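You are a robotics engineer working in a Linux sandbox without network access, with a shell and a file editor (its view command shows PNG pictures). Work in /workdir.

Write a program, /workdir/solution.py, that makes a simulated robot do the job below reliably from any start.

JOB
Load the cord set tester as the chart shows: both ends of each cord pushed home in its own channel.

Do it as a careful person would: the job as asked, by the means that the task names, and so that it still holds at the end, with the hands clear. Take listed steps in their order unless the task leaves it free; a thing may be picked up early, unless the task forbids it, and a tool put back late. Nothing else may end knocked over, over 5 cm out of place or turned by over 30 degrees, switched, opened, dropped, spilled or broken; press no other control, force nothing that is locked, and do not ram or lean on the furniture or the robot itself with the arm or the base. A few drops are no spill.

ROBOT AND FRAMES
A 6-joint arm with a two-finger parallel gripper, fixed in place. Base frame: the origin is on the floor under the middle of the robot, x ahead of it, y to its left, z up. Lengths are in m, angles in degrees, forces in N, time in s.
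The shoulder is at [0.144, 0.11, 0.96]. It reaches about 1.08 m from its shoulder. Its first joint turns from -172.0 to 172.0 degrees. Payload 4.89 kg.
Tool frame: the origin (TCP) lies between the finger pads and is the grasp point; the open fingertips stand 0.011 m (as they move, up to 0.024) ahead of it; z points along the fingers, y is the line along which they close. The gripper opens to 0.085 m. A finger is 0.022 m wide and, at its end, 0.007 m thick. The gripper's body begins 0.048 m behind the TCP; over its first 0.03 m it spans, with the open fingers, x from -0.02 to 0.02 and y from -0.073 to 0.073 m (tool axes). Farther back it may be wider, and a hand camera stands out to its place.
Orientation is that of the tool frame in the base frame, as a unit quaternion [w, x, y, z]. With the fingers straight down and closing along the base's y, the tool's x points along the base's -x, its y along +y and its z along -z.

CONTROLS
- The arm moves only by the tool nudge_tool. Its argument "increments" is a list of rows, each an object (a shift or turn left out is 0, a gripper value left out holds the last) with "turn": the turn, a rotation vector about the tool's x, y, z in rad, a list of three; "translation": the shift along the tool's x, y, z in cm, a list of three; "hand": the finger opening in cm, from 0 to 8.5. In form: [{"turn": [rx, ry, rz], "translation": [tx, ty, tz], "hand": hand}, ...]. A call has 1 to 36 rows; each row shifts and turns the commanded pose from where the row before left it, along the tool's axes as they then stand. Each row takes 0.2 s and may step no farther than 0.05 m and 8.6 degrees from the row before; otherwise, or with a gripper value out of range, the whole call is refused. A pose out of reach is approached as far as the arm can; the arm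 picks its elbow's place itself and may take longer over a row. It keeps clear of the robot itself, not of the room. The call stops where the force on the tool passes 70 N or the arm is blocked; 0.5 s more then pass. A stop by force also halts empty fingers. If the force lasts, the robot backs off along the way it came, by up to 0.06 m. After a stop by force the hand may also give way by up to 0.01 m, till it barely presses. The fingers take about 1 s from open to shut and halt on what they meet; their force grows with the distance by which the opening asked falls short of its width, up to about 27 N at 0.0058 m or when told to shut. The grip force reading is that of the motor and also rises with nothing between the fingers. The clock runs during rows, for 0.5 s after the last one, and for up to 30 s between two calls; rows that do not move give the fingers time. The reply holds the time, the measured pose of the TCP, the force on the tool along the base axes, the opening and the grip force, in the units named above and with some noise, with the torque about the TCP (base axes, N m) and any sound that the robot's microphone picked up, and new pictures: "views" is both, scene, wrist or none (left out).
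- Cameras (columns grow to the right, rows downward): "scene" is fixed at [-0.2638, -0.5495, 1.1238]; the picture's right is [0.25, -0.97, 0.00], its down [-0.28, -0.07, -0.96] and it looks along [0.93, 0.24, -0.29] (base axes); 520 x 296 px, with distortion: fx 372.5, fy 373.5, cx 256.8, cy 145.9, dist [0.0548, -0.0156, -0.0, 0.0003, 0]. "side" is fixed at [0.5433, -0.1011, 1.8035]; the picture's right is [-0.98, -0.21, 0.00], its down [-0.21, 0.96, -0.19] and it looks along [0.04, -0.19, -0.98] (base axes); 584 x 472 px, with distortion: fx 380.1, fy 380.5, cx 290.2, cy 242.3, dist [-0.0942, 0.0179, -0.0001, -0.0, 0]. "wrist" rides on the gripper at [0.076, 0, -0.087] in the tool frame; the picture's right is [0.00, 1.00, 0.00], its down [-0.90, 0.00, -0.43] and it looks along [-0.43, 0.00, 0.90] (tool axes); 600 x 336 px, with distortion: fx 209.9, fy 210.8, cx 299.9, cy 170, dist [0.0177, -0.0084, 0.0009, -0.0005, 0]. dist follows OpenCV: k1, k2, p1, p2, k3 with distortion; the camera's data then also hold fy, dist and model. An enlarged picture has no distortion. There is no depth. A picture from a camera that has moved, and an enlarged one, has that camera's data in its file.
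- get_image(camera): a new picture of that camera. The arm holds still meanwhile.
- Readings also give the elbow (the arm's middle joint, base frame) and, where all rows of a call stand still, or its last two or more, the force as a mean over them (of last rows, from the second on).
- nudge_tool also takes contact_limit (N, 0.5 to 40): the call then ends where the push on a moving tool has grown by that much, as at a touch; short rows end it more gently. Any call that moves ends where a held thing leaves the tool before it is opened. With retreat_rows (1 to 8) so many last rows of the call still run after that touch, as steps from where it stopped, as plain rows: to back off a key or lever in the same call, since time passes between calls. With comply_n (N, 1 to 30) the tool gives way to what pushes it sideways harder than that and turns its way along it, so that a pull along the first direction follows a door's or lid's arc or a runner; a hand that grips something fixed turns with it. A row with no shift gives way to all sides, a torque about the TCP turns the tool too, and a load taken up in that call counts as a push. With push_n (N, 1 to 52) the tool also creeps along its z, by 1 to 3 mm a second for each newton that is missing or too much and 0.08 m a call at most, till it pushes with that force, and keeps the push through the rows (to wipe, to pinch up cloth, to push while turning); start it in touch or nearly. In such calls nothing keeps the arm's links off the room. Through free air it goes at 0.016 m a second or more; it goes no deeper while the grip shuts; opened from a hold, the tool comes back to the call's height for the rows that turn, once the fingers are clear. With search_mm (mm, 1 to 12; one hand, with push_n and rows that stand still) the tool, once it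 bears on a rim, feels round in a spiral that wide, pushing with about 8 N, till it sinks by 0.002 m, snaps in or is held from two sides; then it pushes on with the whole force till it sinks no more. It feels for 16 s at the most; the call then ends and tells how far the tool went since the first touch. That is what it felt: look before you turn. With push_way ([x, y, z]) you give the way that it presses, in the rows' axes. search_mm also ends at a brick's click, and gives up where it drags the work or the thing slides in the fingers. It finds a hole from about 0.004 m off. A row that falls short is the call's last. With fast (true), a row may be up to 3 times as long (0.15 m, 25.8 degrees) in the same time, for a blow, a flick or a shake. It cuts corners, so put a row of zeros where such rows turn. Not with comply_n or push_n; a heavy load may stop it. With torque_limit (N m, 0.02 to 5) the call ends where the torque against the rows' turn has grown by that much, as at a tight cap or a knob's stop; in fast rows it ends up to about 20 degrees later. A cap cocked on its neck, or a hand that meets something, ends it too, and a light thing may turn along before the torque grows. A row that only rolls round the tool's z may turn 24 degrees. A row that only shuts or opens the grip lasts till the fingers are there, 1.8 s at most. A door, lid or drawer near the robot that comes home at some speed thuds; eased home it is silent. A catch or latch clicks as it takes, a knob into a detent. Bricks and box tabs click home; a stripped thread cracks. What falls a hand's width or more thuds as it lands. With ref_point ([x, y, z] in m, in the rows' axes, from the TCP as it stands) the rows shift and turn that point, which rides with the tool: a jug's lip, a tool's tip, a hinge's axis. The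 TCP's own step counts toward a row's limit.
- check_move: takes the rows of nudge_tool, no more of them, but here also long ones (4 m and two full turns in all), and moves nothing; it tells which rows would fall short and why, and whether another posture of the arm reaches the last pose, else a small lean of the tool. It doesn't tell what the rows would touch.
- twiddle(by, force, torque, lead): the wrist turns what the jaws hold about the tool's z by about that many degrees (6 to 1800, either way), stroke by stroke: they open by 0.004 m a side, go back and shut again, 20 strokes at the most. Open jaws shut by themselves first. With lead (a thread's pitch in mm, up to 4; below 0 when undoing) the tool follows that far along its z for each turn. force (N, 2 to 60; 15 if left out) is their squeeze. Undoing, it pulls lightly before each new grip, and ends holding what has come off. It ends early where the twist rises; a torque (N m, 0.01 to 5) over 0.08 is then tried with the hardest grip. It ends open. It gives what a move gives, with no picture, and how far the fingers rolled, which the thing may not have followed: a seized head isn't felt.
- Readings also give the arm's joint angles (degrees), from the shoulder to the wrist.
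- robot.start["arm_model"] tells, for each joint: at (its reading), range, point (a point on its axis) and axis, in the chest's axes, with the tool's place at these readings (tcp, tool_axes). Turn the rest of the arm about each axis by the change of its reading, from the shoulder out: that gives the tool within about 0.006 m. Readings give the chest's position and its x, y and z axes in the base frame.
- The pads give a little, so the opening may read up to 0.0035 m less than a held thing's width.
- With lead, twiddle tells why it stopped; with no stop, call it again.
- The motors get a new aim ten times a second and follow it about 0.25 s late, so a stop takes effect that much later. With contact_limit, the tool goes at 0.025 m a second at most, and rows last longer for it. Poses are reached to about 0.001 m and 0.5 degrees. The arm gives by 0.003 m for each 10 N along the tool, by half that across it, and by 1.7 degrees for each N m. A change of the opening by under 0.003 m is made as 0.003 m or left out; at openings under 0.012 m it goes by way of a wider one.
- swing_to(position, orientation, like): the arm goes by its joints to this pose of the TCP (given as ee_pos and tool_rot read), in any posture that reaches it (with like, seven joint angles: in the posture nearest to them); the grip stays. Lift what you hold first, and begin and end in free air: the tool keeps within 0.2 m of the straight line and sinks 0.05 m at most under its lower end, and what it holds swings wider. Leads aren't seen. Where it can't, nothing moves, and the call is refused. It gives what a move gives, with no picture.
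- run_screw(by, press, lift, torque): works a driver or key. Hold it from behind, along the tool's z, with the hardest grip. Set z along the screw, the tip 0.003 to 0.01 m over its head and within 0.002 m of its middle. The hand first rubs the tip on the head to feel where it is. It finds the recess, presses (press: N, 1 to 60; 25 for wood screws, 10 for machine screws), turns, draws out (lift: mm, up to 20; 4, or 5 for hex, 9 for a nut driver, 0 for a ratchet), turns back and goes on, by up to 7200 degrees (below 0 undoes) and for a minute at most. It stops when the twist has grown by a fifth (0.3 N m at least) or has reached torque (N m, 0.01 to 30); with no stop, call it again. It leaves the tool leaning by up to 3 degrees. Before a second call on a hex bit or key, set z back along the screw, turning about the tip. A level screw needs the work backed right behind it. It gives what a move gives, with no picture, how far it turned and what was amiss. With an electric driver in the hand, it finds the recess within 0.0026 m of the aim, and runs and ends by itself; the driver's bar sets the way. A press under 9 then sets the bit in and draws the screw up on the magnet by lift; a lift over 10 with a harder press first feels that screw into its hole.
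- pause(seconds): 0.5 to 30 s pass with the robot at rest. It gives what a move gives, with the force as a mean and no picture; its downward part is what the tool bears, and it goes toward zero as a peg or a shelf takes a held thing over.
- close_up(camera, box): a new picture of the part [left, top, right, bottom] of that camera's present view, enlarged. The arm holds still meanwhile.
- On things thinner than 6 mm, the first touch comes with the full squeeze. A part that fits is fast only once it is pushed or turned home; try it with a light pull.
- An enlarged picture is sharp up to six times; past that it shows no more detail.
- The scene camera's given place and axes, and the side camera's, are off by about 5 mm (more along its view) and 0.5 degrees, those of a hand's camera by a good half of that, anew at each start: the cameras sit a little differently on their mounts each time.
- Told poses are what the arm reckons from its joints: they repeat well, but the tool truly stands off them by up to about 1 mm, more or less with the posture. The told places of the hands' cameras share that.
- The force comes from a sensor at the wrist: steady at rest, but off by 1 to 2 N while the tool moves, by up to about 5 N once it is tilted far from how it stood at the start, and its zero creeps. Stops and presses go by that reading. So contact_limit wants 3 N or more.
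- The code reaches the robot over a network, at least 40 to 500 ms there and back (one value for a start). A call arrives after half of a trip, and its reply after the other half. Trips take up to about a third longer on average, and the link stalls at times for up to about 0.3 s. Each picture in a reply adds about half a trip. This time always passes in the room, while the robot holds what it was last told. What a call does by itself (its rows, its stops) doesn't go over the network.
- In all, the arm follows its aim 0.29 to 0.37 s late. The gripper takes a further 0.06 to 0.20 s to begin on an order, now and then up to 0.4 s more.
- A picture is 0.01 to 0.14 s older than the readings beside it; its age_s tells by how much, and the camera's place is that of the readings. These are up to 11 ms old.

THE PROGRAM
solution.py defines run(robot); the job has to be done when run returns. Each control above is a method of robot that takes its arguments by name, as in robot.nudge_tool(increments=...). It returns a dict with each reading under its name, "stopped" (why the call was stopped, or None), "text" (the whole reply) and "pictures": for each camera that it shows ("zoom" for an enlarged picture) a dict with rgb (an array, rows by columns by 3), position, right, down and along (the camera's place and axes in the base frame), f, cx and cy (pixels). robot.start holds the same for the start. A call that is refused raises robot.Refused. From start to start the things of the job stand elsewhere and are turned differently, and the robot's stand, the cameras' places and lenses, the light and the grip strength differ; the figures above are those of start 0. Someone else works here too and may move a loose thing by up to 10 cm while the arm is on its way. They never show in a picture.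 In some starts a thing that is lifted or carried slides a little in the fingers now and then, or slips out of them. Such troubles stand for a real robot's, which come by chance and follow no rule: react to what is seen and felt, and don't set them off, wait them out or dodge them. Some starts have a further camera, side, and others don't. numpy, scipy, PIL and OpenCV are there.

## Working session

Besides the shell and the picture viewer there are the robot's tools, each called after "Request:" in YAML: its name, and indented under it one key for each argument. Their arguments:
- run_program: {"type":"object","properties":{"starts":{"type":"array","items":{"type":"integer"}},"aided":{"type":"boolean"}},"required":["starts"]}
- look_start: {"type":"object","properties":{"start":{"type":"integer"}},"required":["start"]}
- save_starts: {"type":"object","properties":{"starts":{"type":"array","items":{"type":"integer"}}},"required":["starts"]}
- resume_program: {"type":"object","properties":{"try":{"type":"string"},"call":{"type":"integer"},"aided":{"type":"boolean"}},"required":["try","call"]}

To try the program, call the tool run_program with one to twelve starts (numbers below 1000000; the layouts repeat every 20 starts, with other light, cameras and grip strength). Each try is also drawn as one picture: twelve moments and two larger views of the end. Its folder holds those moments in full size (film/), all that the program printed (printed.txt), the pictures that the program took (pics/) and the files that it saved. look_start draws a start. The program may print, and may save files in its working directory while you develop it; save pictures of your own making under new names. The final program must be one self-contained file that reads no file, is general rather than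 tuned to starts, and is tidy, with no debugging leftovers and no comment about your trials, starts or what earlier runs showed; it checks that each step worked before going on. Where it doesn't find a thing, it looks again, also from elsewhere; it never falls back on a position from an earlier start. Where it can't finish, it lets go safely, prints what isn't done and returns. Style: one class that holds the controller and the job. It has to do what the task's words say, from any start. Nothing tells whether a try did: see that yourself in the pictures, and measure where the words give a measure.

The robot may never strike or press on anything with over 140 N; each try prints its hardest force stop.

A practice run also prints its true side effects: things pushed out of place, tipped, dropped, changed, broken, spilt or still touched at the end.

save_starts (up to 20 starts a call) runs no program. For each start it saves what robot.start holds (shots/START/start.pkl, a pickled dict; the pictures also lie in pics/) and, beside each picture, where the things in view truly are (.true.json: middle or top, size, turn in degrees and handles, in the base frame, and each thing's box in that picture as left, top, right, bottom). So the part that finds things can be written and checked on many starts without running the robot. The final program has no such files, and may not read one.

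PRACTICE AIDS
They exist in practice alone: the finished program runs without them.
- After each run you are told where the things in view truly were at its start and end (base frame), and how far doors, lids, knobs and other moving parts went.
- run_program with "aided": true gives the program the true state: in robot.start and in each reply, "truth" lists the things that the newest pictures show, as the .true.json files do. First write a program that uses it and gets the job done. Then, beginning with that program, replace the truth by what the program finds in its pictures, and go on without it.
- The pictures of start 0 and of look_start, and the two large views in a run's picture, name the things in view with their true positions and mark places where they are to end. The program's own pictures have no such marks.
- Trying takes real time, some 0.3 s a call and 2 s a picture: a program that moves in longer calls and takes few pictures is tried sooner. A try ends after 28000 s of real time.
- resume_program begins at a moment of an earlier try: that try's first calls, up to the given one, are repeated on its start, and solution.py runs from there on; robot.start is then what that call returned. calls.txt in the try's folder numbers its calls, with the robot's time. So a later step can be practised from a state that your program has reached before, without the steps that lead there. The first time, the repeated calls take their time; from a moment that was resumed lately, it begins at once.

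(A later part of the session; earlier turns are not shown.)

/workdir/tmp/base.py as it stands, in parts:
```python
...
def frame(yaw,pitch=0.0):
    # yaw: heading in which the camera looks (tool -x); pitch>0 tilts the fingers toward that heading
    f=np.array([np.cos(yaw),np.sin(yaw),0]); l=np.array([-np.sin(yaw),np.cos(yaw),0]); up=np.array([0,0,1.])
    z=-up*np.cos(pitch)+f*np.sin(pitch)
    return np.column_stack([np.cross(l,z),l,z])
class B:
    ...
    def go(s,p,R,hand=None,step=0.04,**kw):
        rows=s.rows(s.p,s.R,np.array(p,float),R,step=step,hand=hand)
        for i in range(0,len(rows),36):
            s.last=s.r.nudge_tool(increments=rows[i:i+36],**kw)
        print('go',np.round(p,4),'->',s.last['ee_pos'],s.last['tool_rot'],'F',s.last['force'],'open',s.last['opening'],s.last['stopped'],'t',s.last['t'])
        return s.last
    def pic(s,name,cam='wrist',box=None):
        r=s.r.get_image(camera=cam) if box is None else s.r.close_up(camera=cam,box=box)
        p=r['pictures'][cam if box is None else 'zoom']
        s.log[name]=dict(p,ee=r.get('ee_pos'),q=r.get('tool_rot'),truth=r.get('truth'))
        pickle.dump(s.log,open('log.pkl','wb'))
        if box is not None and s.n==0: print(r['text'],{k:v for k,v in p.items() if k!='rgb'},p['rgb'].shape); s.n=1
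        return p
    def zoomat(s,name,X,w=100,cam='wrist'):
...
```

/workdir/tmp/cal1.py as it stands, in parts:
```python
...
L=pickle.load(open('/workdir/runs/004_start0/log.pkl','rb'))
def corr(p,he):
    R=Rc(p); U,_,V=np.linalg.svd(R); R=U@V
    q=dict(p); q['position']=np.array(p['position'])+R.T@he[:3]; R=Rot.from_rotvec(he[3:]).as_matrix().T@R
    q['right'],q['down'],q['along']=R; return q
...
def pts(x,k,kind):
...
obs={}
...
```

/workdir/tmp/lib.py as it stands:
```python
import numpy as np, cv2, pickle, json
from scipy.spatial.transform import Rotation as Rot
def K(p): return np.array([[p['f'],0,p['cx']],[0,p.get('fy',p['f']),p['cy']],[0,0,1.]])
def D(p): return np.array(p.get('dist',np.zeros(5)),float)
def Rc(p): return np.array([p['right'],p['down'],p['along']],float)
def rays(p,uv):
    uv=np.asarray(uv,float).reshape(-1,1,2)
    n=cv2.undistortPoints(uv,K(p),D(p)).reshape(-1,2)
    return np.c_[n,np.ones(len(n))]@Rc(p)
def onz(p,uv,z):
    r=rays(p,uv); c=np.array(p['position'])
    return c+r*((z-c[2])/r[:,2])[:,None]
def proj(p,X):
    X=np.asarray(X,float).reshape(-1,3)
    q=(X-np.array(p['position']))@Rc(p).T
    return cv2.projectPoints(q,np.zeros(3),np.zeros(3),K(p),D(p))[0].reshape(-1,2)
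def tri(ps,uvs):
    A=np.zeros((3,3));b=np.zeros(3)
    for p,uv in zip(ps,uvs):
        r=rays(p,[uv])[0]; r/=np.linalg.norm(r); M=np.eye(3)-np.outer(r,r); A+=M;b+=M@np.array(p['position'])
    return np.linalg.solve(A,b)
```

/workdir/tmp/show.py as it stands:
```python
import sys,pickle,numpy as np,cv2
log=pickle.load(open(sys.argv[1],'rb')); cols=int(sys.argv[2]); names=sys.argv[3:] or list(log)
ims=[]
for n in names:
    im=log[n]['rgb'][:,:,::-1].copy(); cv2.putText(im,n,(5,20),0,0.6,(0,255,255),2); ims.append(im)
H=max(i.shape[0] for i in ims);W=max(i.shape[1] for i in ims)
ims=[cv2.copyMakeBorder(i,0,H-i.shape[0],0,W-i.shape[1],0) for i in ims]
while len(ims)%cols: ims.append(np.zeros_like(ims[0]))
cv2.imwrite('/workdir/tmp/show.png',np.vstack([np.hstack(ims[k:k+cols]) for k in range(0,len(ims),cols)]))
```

View /workdir/tmp/show.png

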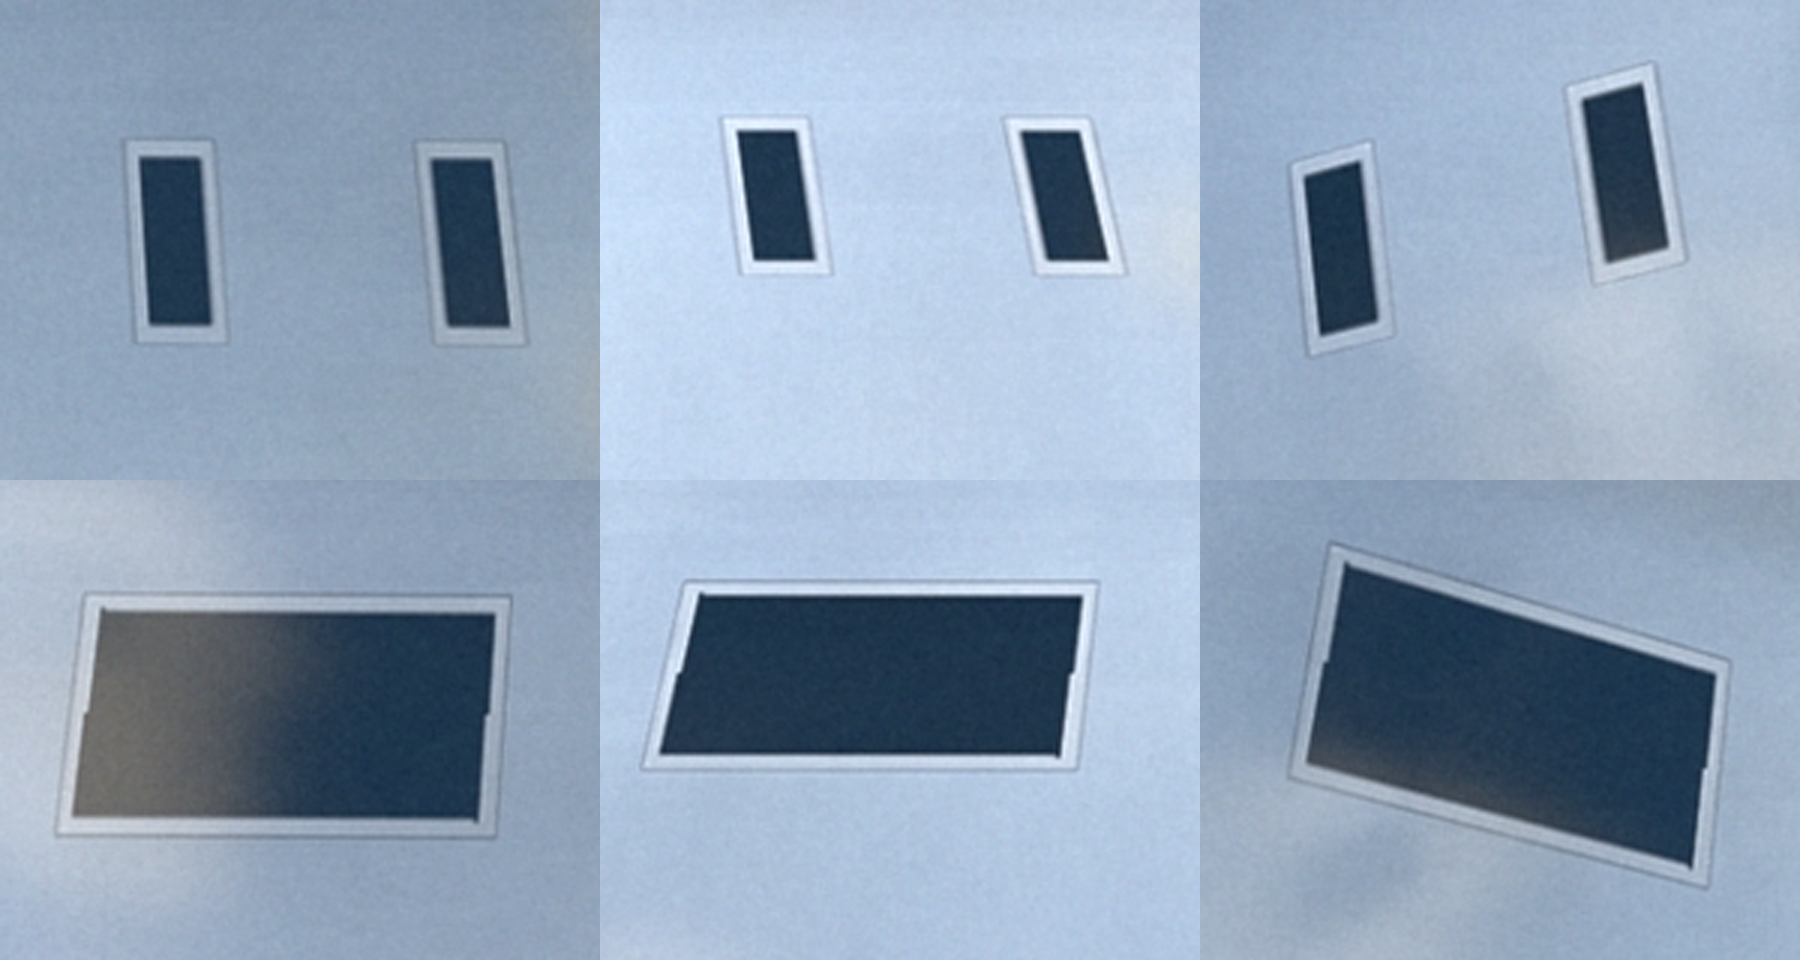

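```bash
cd /workdir; cat >> tmp/cal1.py <<'E'
print()
for fixdz in (0,1):
  def res2(y):
    x=y[:18].copy(); r=[]
    if fixdz: x[17]=0
    for (k,kind),(u,nn) in obs.items():
        he=x[4:10]+y[18+6*k:24+6*k]
        r.append(((proj(corr(L[f'{kind}{k}'],he),pts(x,k,kind)[0])-u)*nn).sum(1)/0.3/3)
    r.append((y[18:].reshape(-1,6)/([0.0002]*3+[0.0005]*3)).ravel())
    return np.concatenate(r)
  s=least_squares(res2,np.r_[x,np.zeros(48)],loss='soft_l1',x_scale='jac'); y=s.x
  np.set_printoptions(suppress=True,linewidth=150)
  print(s.cost,y[:18].round(5)); print((y[18:].reshape(-1,6)*1000).round(2)); print(np.median(abs(s.fun[:-48]))*0.9)
np.save('tmp/x0.npy',y[:18])
E
python3 tmp/cal1.py | tail -24
```

```text
  6.2600e-03  2.6700e-03  7.3500e-03  1.7080e-02  9.9000e-03 -5.4000e-04]
(0, 'S') 1.0; (0, 'E') 1.36; (1, 'S') 0.09; (1, 'E') 0.25; (2, 'S') 0.12; (2, 'E') 0.29; (3, 'S') 0.38; (3, 'E') 1.13; (4, 'S') 0.24; (4, 'E') 0.63; (5, 'S') 0.51; (5, 'E') 0.54; (6, 'S') 0.35; (6, 'E') 0.32; (7, 'S') 0.21; (7, 'E') 0.45; 
50.583534728318504 [ 0.68963 -0.39106  0.77956 -0.78623  0.00332  0.00247  0.00328  0.00488 -0.00631 -0.00396  0.1249   0.02749  0.00621  0.00265  0.00729  0.01694
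  0.00983 -0.00039]
[[ 0.08 -0.18 -0.12  0.12  0.17  0.61]
 [-0.03  0.01 -0.01 -0.03  0.02  0.39]
 [-0.02 -0.02  0.   -0.02 -0.01  0.03]
 [-0.04  0.04 -0.02 -0.   -0.04 -0.05]
 [-0.04  0.08  0.03 -0.07 -0.14 -0.55]
 [ 0.04  0.13 -0.09 -0.13  0.01 -0.13]
 [ 0.    0.01  0.12  0.02 -0.   -0.06]
 [ 0.02 -0.1   0.1   0.12  0.   -0.12]]
0.10771232047289366
65.28198008619844 [   0.68954   -0.39118    0.77938   -0.78604    0.00332    0.00274    0.00292    0.00686   -0.00854   -0.00987    0.12491    0.02754    0.00623
    0.00265    0.00731    0.01696    0.00984 -186.08343]
[[ 0.06 -0.18 -0.12  0.11  0.15  0.42]
 [-0.03  0.03 -0.02 -0.05  0.05  1.02]
 [ 0.01 -0.08  0.05  0.04  0.01  0.08]
 [-0.02  0.09 -0.06 -0.04 -0.03 -0.  ]
 [-0.05  0.1   0.01 -0.09 -0.14 -0.59]
 [ 0.03  0.17 -0.14 -0.16 -0.   -0.19]
 [-0.   -0.    0.15  0.03 -0.01 -0.12]
 [ 0.   -0.14  0.16  0.15 -0.02 -0.19]]
0.24307361294451374
```

```bash
cd /workdir; cat > tmp/cal2.py <<'E'
import sys; sys.path.insert(0,'/workdir/tmp')
from lib import *
from scipy.optimize import least_squares
from scipy.ndimage import map_coordinates, gaussian_filter
np.set_printoptions(suppress=True,linewidth=150)
L=pickle.load(open('/workdir/runs/004_start0/log.pkl','rb')); L.update(pickle.load(open('/workdir/runs/003_start0/log.pkl','rb')))
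he=np.array([0.00332,0.00247,0.00328,0.00488,-0.00631,-0.00396])
def corr(p,he):
    R=Rc(p); U,_,V=np.linalg.svd(R); R=U@V
    q=dict(p); q['position']=np.array(p['position'])+R.T@he[:3]; R=Rot.from_rotvec(he[3:]).as_matrix().T@R
    q['right'],q['down'],q['along']=R; return q
S=np.array([[a,b,c] for a in(-1,1) for b in(-1,1) for c in(-1,1)])
oc=np.array([[np.cos(a)*np.cos(b),np.sin(a)*np.cos(b),np.sin(b)] for a in np.linspace(0,np.pi/2,7) for b in np.linspace(0,np.pi/2,7)])
def parts(d,kind):
    Lb,W,H,r,Ln,w,h,ch,sp,Lt=d
    body=((np.array([Lb,W,H])/2-r+r*oc)[None]*S[:,None]).reshape(-1,3)-[Lb/2,0,0]
    def nose(y,cy,cz): return np.array([[x,y+a*(w/2-c*cy),b*(h/2-c*cz)] for x,c in((-0.001,0),(Ln-ch,0),(Ln,1)) for a in(-1,1) for b in(-1,1)])
    t=np.linspace(0,2*np.pi,16,endpoint=False)
    boot=np.array([[x,q*np.cos(a),q*np.sin(a)] for x,q in((-Lb,0.0052),(-Lb-Lt,0.0034)) for a in t])
    return [body]+([nose(sp,0.0004,0.0004),nose(-sp,0.0004,0.0004)] if kind=='p' else [nose(0,0.0006,0.0006)])+[boot]
def world(x,kind): 
    R=Rot.from_euler('z',x[3]).as_matrix(); return [p@R.T+x[:3] for p in parts(x[4:14],kind)]
def run(kind,x,names):
  for rng in (14,8,4,3):
    obs=[]
    for k,nm in enumerate(names):
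        p=corr(L[nm],he); g=gaussian_filter(p['rgb'][...,0].astype(float),0.8); P=world(x,kind); U=[proj(p,q) for q in P]
        hull=[cv2.convexHull(u.astype(np.float32),returnPoints=False).ravel() for u in U]
        for i in range(len(P)-1):
            h=hull[i]; u=U[i]; cen=u[h].mean(0)
            for a,b in zip(h,np.roll(h,1)):
                ln=np.linalg.norm(u[a]-u[b]); m=int(ln/6+np.random.rand())
                for t in (np.arange(m)+.5)/max(m,1):
                    q=u[a]*(1-t)+u[b]*t
                    if not(8<q[0]<592 and 8<q[1]<324): continue
                    if any(cv2.pointPolygonTest(U[j][hull[j]].astype(np.float32),tuple(map(float,q)),True)>-5 for j in range(len(P)) if j!=i): continue
                    nn=(u[a]-u[b])[::-1]*[1,-1]/ln; nn*=np.sign(nn@(q-cen))
                    s=np.arange(-rng,rng+.01,.1); qq=q+s[:,None]*nn
                    d=-np.gradient(map_coordinates(g,[qq[:,1],qq[:,0]],order=1))
                    if d.max()>0.5: 
                        w=np.maximum(d-0.6*d.max(),0)*(abs(s-s[d.argmax()])<2); obs.append((k,i,a,b,t,q+(s@w/w.sum())*nn,nn))
    def res(x):
        P=world(x,kind); U=[[proj(corr(L[nm],he+np.r_[x[14+3*k:17+3*k],0,0,0]),q) for q in P] for k,nm in enumerate(names)]
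        return np.r_[[(U[k][i][a]*(1-t)+U[k][i][b]*t-q)@nn for k,i,a,b,t,q,nn in obs],x[14:]/0.0002,(x[4:14]-x0[4:14])/0.002]
    s=least_squares(res,x,loss='cauchy',x_scale='jac',max_nfev=15); x=s.x
    print(rng,len(obs),np.median(abs(s.fun)).round(2),x[:4].round(4),(x[4:14]*1000).round(2))
  out=[]
  for k,nm in enumerate(names):
    p=corr(L[nm],he+np.r_[x[14+3*k:17+3*k],0,0,0]); im=p['rgb'][:,:,::-1].copy()
    for q in world(x,kind): cv2.polylines(im,[(cv2.convexHull(proj(p,q).astype(np.float32))*16).astype(np.int32)],True,(0,0,255),1,cv2.LINE_AA,4)
    out.append(im)
  print((x[14:]*1000).round(2))
  return np.hstack(out[:3])
y=np.radians(-34); x0=np.r_[0.612+0.013*np.cos(y),-0.317+0.013*np.sin(y),0.749,y,0.03,0.024,0.018,0.0025,0.016,0.0015,0.0063,0.001,0.00625,0.012,np.zeros(12)]
a=run('p',x0,['p0','p1','plugsz','plugz'])
y=np.radians(-42); x0=np.r_[0.572+0.0135*np.cos(y),-0.362+0.0135*np.sin(y),0.748,y,0.03,0.021,0.016,0.0025,0.015,0.016,0.009,0.001,0.00625,0.012,np.zeros(12)]
b=run('c',x0,['c1','c2','conz','consz'])
cv2.imwrite('tmp/show.png',np.vstack([a,b]))
E
time python3 tmp/cal2.py
```

```text
14 451 0.21 [ 0.623  -0.3235  0.7492 -0.5969] [29.56 23.64 18.19  3.53 15.02  1.41  6.28  1.4   6.28 12.  ]
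8 440 0.16 [ 0.623  -0.323   0.7494 -0.5969] [29.56 23.66 17.99  3.29 13.96  1.43  6.32  0.74  6.28 12.  ]
4 437 0.16 [ 0.6229 -0.3229  0.7495 -0.5966] [29.46 23.62 17.93  3.17 14.    1.42  6.35  0.28  6.28 12.  ]
3 416 0.14 [ 0.6228 -0.3228  0.7495 -0.5971] [29.41 23.6  17.94  3.14 13.82  1.41  6.35 -0.13  6.28 12.  ]
[-0.   -0.18  0.01 -0.35  0.08 -0.05 -0.46  0.58  0.02 -0.02 -0.09  0.01]
14 429 0.17 [ 0.5827 -0.3706  0.7482 -0.7329] [29.53 20.78 16.03  3.33 14.42 15.8   7.82  1.7   6.25 12.  ]
8 406 0.12 [ 0.5827 -0.3705  0.7482 -0.7329] [29.5  20.74 16.02  3.19 14.52 15.85  7.83  1.56  6.25 12.  ]
4 420 0.12 [ 0.5827 -0.3705  0.7482 -0.7329] [29.53 20.75 16.02  3.19 14.51 15.85  7.84  1.65  6.25 12.  ]
3 418 0.12 [ 0.5826 -0.3705  0.7482 -0.733 ] [29.46 20.69 15.98  3.09 14.57 15.85  7.83  1.61  6.25 12.  ]
[-0.02  0.   -1.23  0.02 -0.26  0.08 -0.42  0.63  0.03 -0.07  0.04 -0.11]
real	0m5.558s
user	0m9.957s
sys	0m0.072s
```

View /workdir/tmp/show.png

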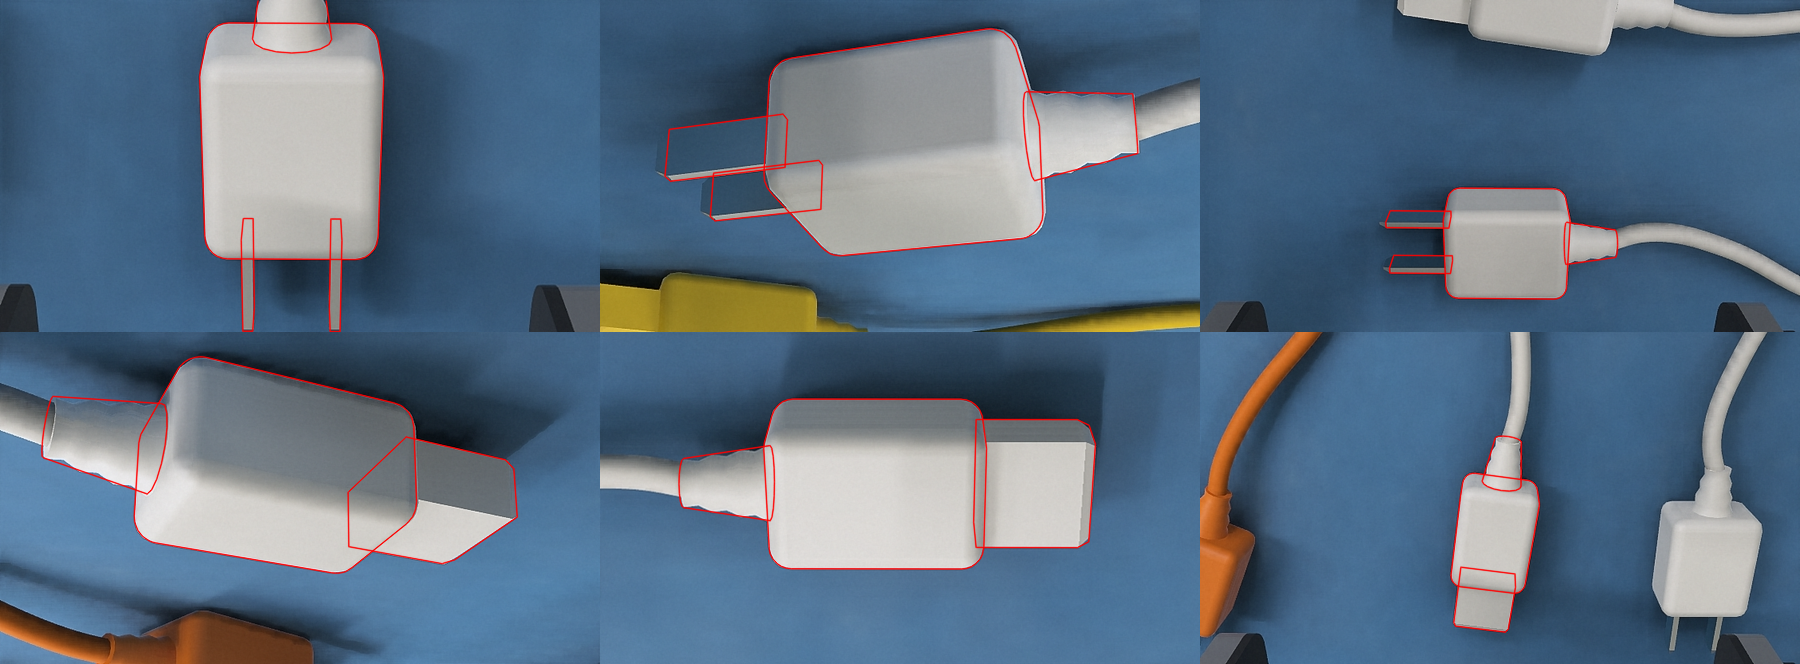

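```bash
cd /workdir; python3 - <<'E'
import sys; sys.path.insert(0,'/workdir/tmp')
from lib import *
L=pickle.load(open('/workdir/runs/003_start0/log.pkl','rb'))
he=np.array([0.00332,0.00247,0.0018,0.00488,-0.00631,-0.00396])
def corr(p,he):
    R=Rc(p); q=dict(p); q['position']=np.array(p['position'])+R.T@he[:3]; R=Rot.from_rotvec(he[3:]).as_matrix().T@R
    q['right'],q['down'],q['along']=R; return q
p=corr(L['high'],he); im=p['rgb'].astype(int)
for name,m in dict(white=(im.min(2)>140),orange=(im[...,0]>130)&(im[...,1]>60)&(im[...,1]<0.65*im[...,0])&(im[...,2]<80),red=(im[...,0]>110)&(im[...,1]<55),yellow=(im[...,0]>130)&(im[...,1]>0.7*im[...,0])&(im[...,2]<80)).items():
    v,u=np.nonzero(m[:180]); X=onz(p,np.c_[u,v],0.7425); n=np.array([0.7071,-0.7071,0]); a=np.array([-0.7071,-0.7071,0]); o=np.array([0.6896,-0.3911,0])
    d=(X-o)@n; s=(X-o)@a; k=(abs(s)<0.4)&(d>-0.35); i=np.argsort(d[k])[:15]; print(name,X[k][i].mean(0).round(4),s[k][i].mean().round(3),d[k][i].mean().round(3))
E
```

```text
white [ 0.4889 -0.1889  0.7425] -0.001 -0.285
orange [ 0.2533 -0.4386  0.7425] 0.342 -0.275
red [ 0.2521 -0.4424  0.7425] 0.346 -0.273
yellow [ 0.6204 -0.1268  0.7425] -0.138 -0.236
```

```bash
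cd /workdir; python3 - <<'E'
import sys; sys.path.insert(0,'/workdir/tmp')
from lib import *
L=pickle.load(open('/workdir/runs/003_start0/log.pkl','rb'))
he=np.array([0.00332,0.00247,0.0018,0.00488,-0.00631,-0.00396])
def corr(p,he):
    R=Rc(p); q=dict(p); q['position']=np.array(p['position'])+R.T@he[:3]; R=Rot.from_rotvec(he[3:]).as_matrix().T@R
    q['right'],q['down'],q['along']=R; return q
n=np.array([0.7071,-0.7071,0]); a=np.array([-0.7071,-0.7071,0]); o=np.array([0.6896,-0.3911,0])
p=corr(L['high'],he)
A,Dd=np.meshgrid(np.arange(-0.5,0.5,0.001),np.arange(0.05,-0.35,-0.001))
X=o+A[...,None]*a+Dd[...,None]*n+[0,0,0.7425]
u=proj(p,X).reshape(A.shape+(2,)).astype(np.float32)
im=cv2.remap(p['rgb'][:,:,::-1],u[...,0],u[...,1],cv2.INTER_CUBIC)
cv2.imwrite('tmp/show.png',im)
E
```

```text
(no output)
```

View /workdir/tmp/show.png

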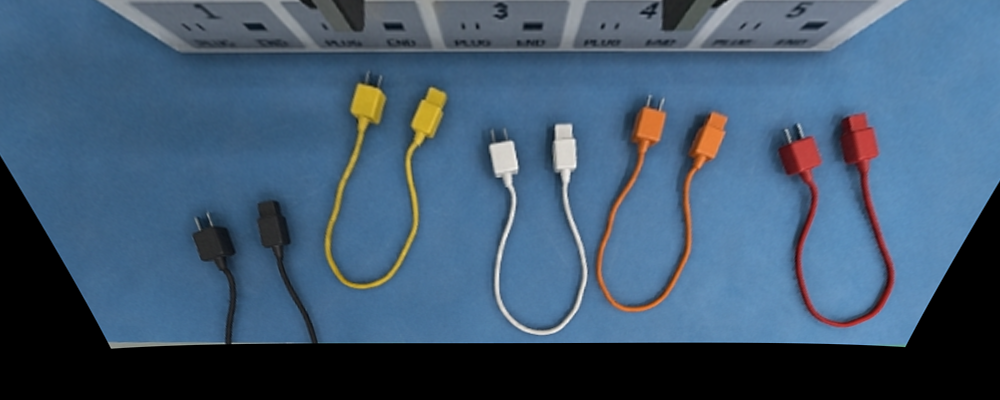

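```bash
cd /workdir; cat >> tmp/base.py <<'E'
N=np.array([0.7071,-0.7071,0]); A=np.array([-0.7071,-0.7071,0]); O=np.array([0.6896,-0.3911,0.74]); Z=np.array([0,0,1.]); YAW=-np.pi/4
def T(a,d,h): return O+a*A+d*N+h*Z
def tell(b,col,name):
    for t in b.log[name]['truth']:
        if col in t['name'] and 'cord' not in t['name']:
            c=np.array(t['centre'])-O; print('   ',name,t['name'],np.round([c@A,c@N,c[2]],3),'yaw',(t['yaw']+135+180)%360-180,'tilt',t['tilt'],'thick',round(t['foot_top_z'][1]-t['foot_top_z'][0],3))
E
cat tmp/base.py > solution.py; cat >> solution.py <<'E'
def run(robot):
    b=B(robot)
    for col,a0,d0,a1,arc in (('white',0.042,-0.281,-0.42,1),('orange',0.135,-0.259,0.02,0)):
        R=frame(YAW-np.pi/2)
        b.go(T(a0,d0,0.1),R,hand=0.025)
        b.go(T(a0,d0,0.0255),R,step=0.02)
        b.go(T(a0,d0,0.0255),R,hand=0)
        k=0
        def snap():
            nonlocal k
            b.zoomat(f'{col}{k}',b.p-0.08*Z+0.05*N,200,'scene'); tell(b,col,f'{col}{k}'); k+=1
        for d,h in ((0.02,0.1),(0.08,0.18),(0.15,0.23),(0.15,0.30)):
            b.go(T(a0,d0+d,h),R,step=0.02); snap()
        b.go(T(a1,-0.09,0.30),R,step=0.02); snap(); b.pic(col+'w')
        for d,h in (((-0.09,0.235),(-0.13,0.205),(-0.19,0.16),(-0.24,0.09),(-0.27,0.028)) if arc else ((-0.09,0.235),(-0.13,0.185),(-0.18,0.135),(-0.23,0.08),(-0.27,0.028))):
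            b.go(T(a1,d,h),R,step=0.015); snap()
        b.go(b.p,R,hand=0.025)
        b.go(T(a1,-0.12,0.15),frame(YAW)); b.pic(col+'end'); tell(b,col,col+'end')
E
```

```text
(no output)
```

Request:
run_program:
  starts: [0]
  aided: true

```text
start 0: the program ran to its end; ended at 78 s after 54 calls; force stops 0; side effects: orange cordset is still touched; picture: runs/005_start0/film.png
truly, at the start (base frame, m): white cord middle [0.51, -0.268, 0.744]; white plug middle [0.612, -0.317, 0.749], turned -124.0 degrees; white connector middle [0.572, -0.362, 0.748], turned -132.0 degrees; orange cord middle [0.454, -0.36, 0.744]; orange plug middle [0.533, -0.44, 0.749], turned -149.0 degrees; orange connector middle [0.481, -0.469, 0.748], turned -157.0 degrees; black cord middle [0.647, -0.02, 0.742]; black plug middle [0.755, -0.054, 0.749], turned -115.0 degrees; black connector middle [0.722, -0.105, 0.748], turned -123.0 degrees; red cord middle [0.303, -0.486, 0.744]; red plug middle [0.409, -0.524, 0.749], turned -116.0 degrees; red connector middle [0.374, -0.573, 0.748], turned -124.0 degrees; yellow cord middle [0.663, -0.182, 0.744]; yellow plug middle [0.745, -0.261, 0.749], turned -150.0 degrees; yellow connector middle [0.693, -0.291, 0.748], turned -158.0 degrees
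truly, at the end (base frame, m): white cord middle [0.845, 0.048, 0.744]; white plug middle [0.946, 0.005, 0.749], turned -127.0 degrees; white connector middle [0.893, -0.067, 0.748], turned -142.0 degrees; orange cord middle [0.574, -0.323, 0.841]; orange plug middle [0.642, -0.324, 0.76], turned -93.0 degrees; orange connector middle [0.576, -0.392, 0.766], turned -109.0 degrees; black cord middle [0.647, -0.02, 0.742]; black plug middle [0.755, -0.054, 0.749], turned -115.0 degrees; black connector middle [0.722, -0.105, 0.748], turned -123.0 degrees; red cord middle [0.303, -0.486, 0.744]; red plug middle [0.409, -0.524, 0.749], turned -116.0 degrees; red connector middle [0.374, -0.573, 0.748], turned -124.0 degrees; yellow cord middle [0.663, -0.182, 0.744]; yellow plug middle [0.745, -0.261, 0.749], turned -150.0 degrees; yellow connector middle [0.693, -0.291, 0.748], turned -158.0 degrees; loading chart middle [0.85, -0.664, 0.873], turned -135.0 degrees
 tilt 19 thick 0.064
    orange2 orange connector [ 0.181 -0.105  0.039] yaw -1.0 tilt 11 thick 0.06
go [ 0.5171 -0.4095  1.04  ] -> [0.5174, -0.4092, 1.0399] [0.0, 0.923, 0.384, 0.0] F [0.7, -0.2, -1.3] open 0.0039 None t 57.3
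    orange3 orange plug [ 0.118 -0.115  0.088] yaw 0.0 tilt 5 thick 0.061
    orange3 orange connector [ 0.182 -0.11   0.109] yaw 2.0 tilt 12 thick 0.061
go [ 0.6118 -0.3416  1.04  ] -> [0.6114, -0.342, 1.0395] [0.0, 0.923, 0.384, 0.0] F [0.2, 0.1, -0.8] open 0.0039 None t 59.9
    orange4 orange plug [ 0.018 -0.097  0.09 ] yaw 0.0 tilt 9 thick 0.062
    orange4 orange connector [ 0.073 -0.1    0.109] yaw 2.0 tilt 15 thick 0.062
go [ 0.6118 -0.3416  0.975 ] -> [0.6115, -0.3421, 0.9754] [-0.001, 0.925, 0.379, 0.0] F [0.6, -0.2, -0.4] open 0.0039 None t 62.6
    orange5 orange plug [-0.016 -0.075  0.029] yaw 1.0 tilt 3 thick 0.058
    orange5 orange connector [ 0.07  -0.078  0.045] yaw 0.0 tilt 12 thick 0.06
go [ 0.5835 -0.3133  0.925 ] -> [0.5837, -0.3129, 0.925] [-0.001, 0.924, 0.384, 0.0] F [0.7, -0.2, 0.5] open 0.0039 None t 64.9
    orange6 orange plug [-0.015 -0.099  0.017] yaw 1.0 tilt 59 thick 0.045
    orange6 orange connector [ 0.069 -0.134  0.025] yaw 2.0 tilt 33 thick 0.057
go [ 0.5482 -0.278   0.875 ] -> [0.5481, -0.2781, 0.8749] [-0.001, 0.924, 0.384, 0.0] F [0.9, -0.1, 0.0] open 0.0039 None t 67.2
    orange7 orange plug [-0.015 -0.107  0.009] yaw 1.0 tilt 90 thick 0.018
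    orange7 orange connector [ 0.069 -0.148  0.011] yaw 2.0 tilt 77 thick 0.029
go [ 0.5128 -0.2426  0.82  ] -> [0.5123, -0.2428, 0.8203] [-0.001, 0.923, 0.384, 0.0] F [0.4, -0.2, 0.4] open 0.0039 None t 69.5
    orange8 orange plug [-0.014 -0.106  0.009] yaw 1.0 tilt 90 thick 0.018
    orange8 orange connector [ 0.07  -0.15   0.009] yaw 2.0 tilt 93 thick 0.019
go [ 0.4845 -0.2143  0.768 ] -> [0.4851, -0.2149, 0.767] [0.003, 0.925, 0.379, -0.001] F [0.6, -0.4, 0.1] open 0.0039 None t 71.8
    orange9 orange plug [-0.013 -0.095  0.009] yaw -6.0 tilt 90 thick 0.018
    orange9 orange connector [ 0.07  -0.13   0.012] yaw 6.0 tilt 95 thick 0.025
go [ 0.4851 -0.2149  0.767 ] -> [0.4853, -0.2149, 0.767] [-0.001, 0.924, 0.384, 0.0] F [0.8, -0.3, 0.3] open 0.0249 None t 74.0
go [ 0.5906 -0.3204  0.89  ] -> [0.5898, -0.3201, 0.8909] [-0.001, 0.383, 0.924, -0.001] F [0.2, 0.1, 0.0] open 0.0249 None t 77.6
    orangeend orange plug [-0.014 -0.081  0.02 ] yaw 42.0 tilt 59 thick 0.055
    orangeend orange connector [ 0.081 -0.08   0.026] yaw 25.0 tilt 40 thick 0.06
```

```bash
cd /workdir; r=$(ls -d runs/* | tail -1); grep -v ^go $r/printed.txt; python3 tmp/show.py $r/log.pkl 4
```

```text
2.61 times; it has an f, cx and cy of its own {'position': array([-0.2638, -0.5495,  1.1238]), 'right': array([ 0.2518, -0.9678,  0.    ]), 'down': array([-0.2813, -0.0732, -0.9568]), 'along': array([ 0.926 ,  0.2409, -0.2907]), 'f': 971.4, 'cx': 339.4, 'cy': 28.2, 'age_s': 0.106} (295, 520, 3)
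    white0 white plug [ 0.002 -0.11   0.011] yaw 8.0 tilt 83 thick 0.025
    white0 white connector [ 0.065 -0.11   0.01 ] yaw 9.0 tilt 80 thick 0.026
    white1 white plug [ 0.002 -0.102  0.02 ] yaw 10.0 tilt 52 thick 0.051
    white1 white connector [ 0.063 -0.103  0.02 ] yaw 10.0 tilt 50 thick 0.049
    white2 white plug [ 0.005 -0.124  0.03 ] yaw 0.0 tilt 8 thick 0.061
    white2 white connector [ 0.074 -0.119  0.03 ] yaw 0.0 tilt 2 thick 0.058
    white3 white plug [ 0.01  -0.133  0.1  ] yaw -1.0 tilt 7 thick 0.061
    white3 white connector [ 0.08  -0.135  0.101] yaw 0.0 tilt 5 thick 0.059
    white4 white plug [-0.443 -0.106  0.097] yaw -1.0 tilt 8 thick 0.061
    white4 white connector [-0.372 -0.106  0.099] yaw 1.0 tilt 10 thick 0.061
    white5 white plug [-0.459 -0.087  0.034] yaw 0.0 tilt 9 thick 0.061
    white5 white connector [-0.384 -0.088  0.035] yaw 0.0 tilt 4 thick 0.059
    white6 white plug [-0.46  -0.086  0.029] yaw 0.0 tilt 12 thick 0.06
    white6 white connector [-0.376 -0.088  0.029] yaw 1.0 tilt 4 thick 0.058
    white7 white plug [-0.46  -0.092  0.029] yaw 0.0 tilt 0 thick 0.058
    white7 white connector [-0.377 -0.09   0.029] yaw 0.0 tilt 1 thick 0.057
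    white8 white plug [-0.46  -0.085  0.01 ] yaw 9.0 tilt 87 thick 0.021
    white8 white connector [-0.372 -0.081  0.008] yaw -7.0 tilt 90 thick 0.016
    white9 white plug [-0.461 -0.099  0.009] yaw 8.0 tilt 90 thick 0.018
    white9 white connector [-0.374 -0.09   0.008] yaw -9.0 tilt 90 thick 0.016
    whiteend white plug [-0.461 -0.099  0.009] yaw 8.0 tilt 90 thick 0.018
    whiteend white connector [-0.373 -0.085  0.008] yaw -7.0 tilt 90 thick 0.016
    orange0 orange plug [ 0.144 -0.078  0.011] yaw -17.0 tilt 79 thick 0.028
    orange0 orange connector [ 0.203 -0.097  0.011] yaw -16.0 tilt 74 thick 0.031
    orange1 orange plug [ 0.143 -0.071  0.019] yaw -16.0 tilt 55 thick 0.05
    orange1 orange connector [ 0.2   -0.087  0.024] yaw -13.0 tilt 46 thick 0.055
    orange2 orange plug [ 0.135 -0.07   0.029] yaw -7.0 tilt 19 thick 0.064
    orange2 orange connector [ 0.181 -0.105  0.039] yaw -1.0 tilt 11 thick 0.06
    orange3 orange plug [ 0.118 -0.115  0.088] yaw 0.0 tilt 5 thick 0.061
    orange3 orange connector [ 0.182 -0.11   0.109] yaw 2.0 tilt 12 thick 0.061
    orange4 orange plug [ 0.018 -0.097  0.09 ] yaw 0.0 tilt 9 thick 0.062
    orange4 orange connector [ 0.073 -0.1    0.109] yaw 2.0 tilt 15 thick 0.062
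    orange5 orange plug [-0.016 -0.075  0.029] yaw 1.0 tilt 3 thick 0.058
    orange5 orange connector [ 0.07  -0.078  0.045] yaw 0.0 tilt 12 thick 0.06
    orange6 orange plug [-0.015 -0.099  0.017] yaw 1.0 tilt 59 thick 0.045
    orange6 orange connector [ 0.069 -0.134  0.025] yaw 2.0 tilt 33 thick 0.057
    orange7 orange plug [-0.015 -0.107  0.009] yaw 1.0 tilt 90 thick 0.018
    orange7 orange connector [ 0.069 -0.148  0.011] yaw 2.0 tilt 77 thick 0.029
    orange8 orange plug [-0.014 -0.106  0.009] yaw 1.0 tilt 90 thick 0.018
    orange8 orange connector [ 0.07  -0.15   0.009] yaw 2.0 tilt 93 thick 0.019
    orange9 orange plug [-0.013 -0.095  0.009] yaw -6.0 tilt 90 thick 0.018
    orange9 orange connector [ 0.07  -0.13   0.012] yaw 6.0 tilt 95 thick 0.025
    orangeend orange plug [-0.014 -0.081  0.02 ] yaw 42.0 tilt 59 thick 0.055
    orangeend orange connector [ 0.081 -0.08   0.026] yaw 25.0 tilt 40 thick 0.06
```

View /workdir/tmp/show.png

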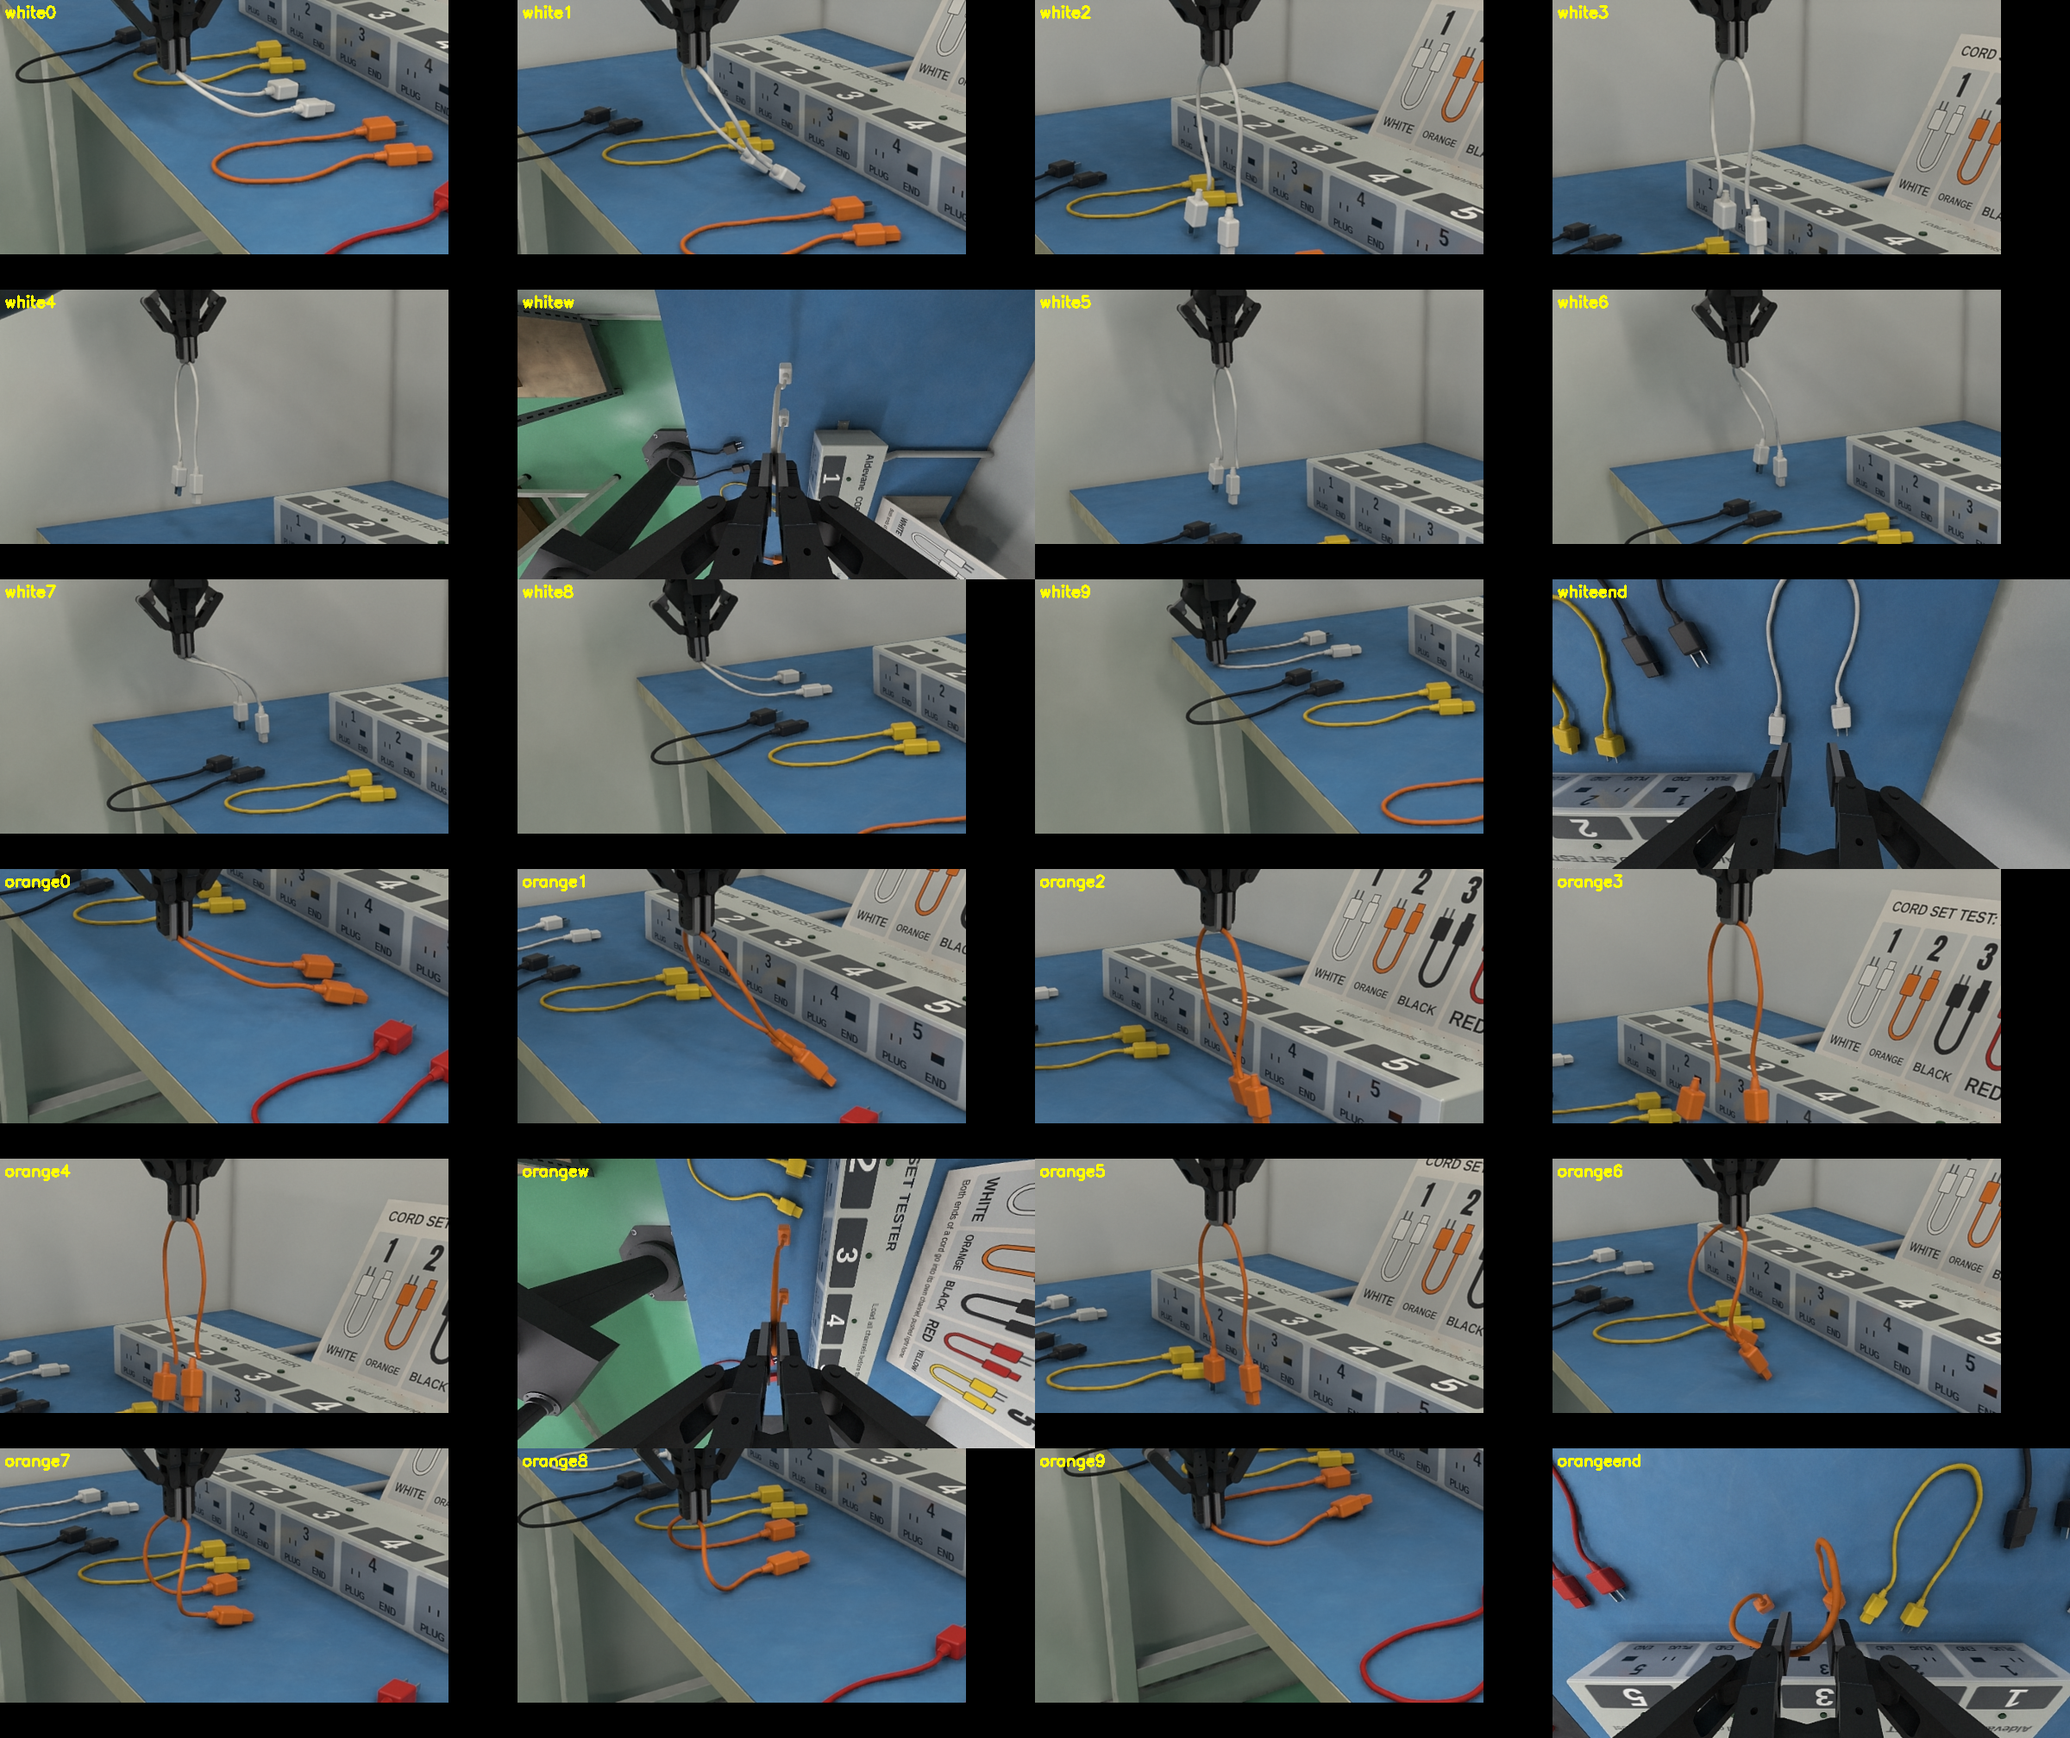

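```bash
cd /workdir; cat tmp/base.py > solution.py; cat >> solution.py <<'E'
def run(robot):
    b=B(robot); th=np.radians(12)
    def settle(p,R):
        b.go(p,R); b.go(p,R)
    for kind,front,yaw,a in (('plug',np.array([0.6229,-0.3229,0.749]),-0.5968,-0.028),('con',None,None,0.028)):
        if front is None:
            b.go(T(0.03,-0.1,0.12),frame(YAW)); b.pic('mid'); tell(b,'white','mid')
            t=[t for t in b.log['mid']['truth'] if t['name']=='white connector'][0]; yaw=np.radians(t['yaw']+90)
            front=np.array(t['centre'])+0.0135*np.array([np.cos(yaw),np.sin(yaw),0])
        f=np.array([np.cos(yaw),np.sin(yaw),0]); R=frame(yaw,th)
        g=front-0.016*f; g[2]=0.74+0.009; g=g-R[:,2]*(0.0262-0.009)/np.cos(th)
        b.go(g+0.06*Z,R,hand=0.038); settle(g,R); b.go(g,R,hand=0)
        off=b.R.T@(front-b.p); off[1]=0; print(off)
        b.zoomat(kind+'g',front,100)
        b.go(g+0.031*Z,R,step=0.015)
        R=frame(YAW,th); settle(T(a,-0.03,0.04)-R@off,R)
        b.zoomat(kind+'p',T(a,-0.025,0.04),100); b.zoomat(kind+'ps',T(a,-0.025,0.04),90,'scene'); tell(b,'white',kind+'ps')
        settle(T(a,-0.019,0.04)-R@off,R)
        for i in range(14):
            b.last=robot.nudge_tool(increments=[{'translation':(R.T@N*0.2).tolist()},{},{}])
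            q=b.p+b.R@off-O; F=np.array(b.last['force']); print(i,np.round([q@A-a,q@N,q[2]-0.04],4),np.round([F@A,F@N,F[2]],1),b.last['torque'],[l for l in b.last['text'].split('\n') if 'sound' in l or 'click' in l],b.last['stopped'])
            if F@N<-32: break
        print(b.last['text'])
        b.zoomat(kind+'i',T(a,-0.005,0.04),100); b.zoomat(kind+'is',T(a,-0.025,0.04),90,'scene'); tell(b,'white',kind+'is')
        b.go(b.p,b.R,hand=0.036); b.go(b.p+0.08*Z,R); b.zoomat(kind+'o',T(a,-0.01,0.04),100);b.zoomat(kind+'os',T(a,-0.025,0.04),90,'scene'); tell(b,'white',kind+'os')
    b.go(T(0.25,-0.2,0.2),frame(YAW))
    for w in (0.02,0.035):
        b.go([0.2,-0.45,1.0],frame(0.21),hand=w); b.zoomat(f'h{w}',b.p+0.04*Z,200,'scene'); print(b.last['ee_pos'],b.last['tool_rot'],b.last['opening'])
    b.go([0.2,-0.45,1.0],frame(0.21-np.pi/2)); b.zoomat(f'hs',b.p+0.06*Z,240,'scene')
E
```

```text
(no output)
```

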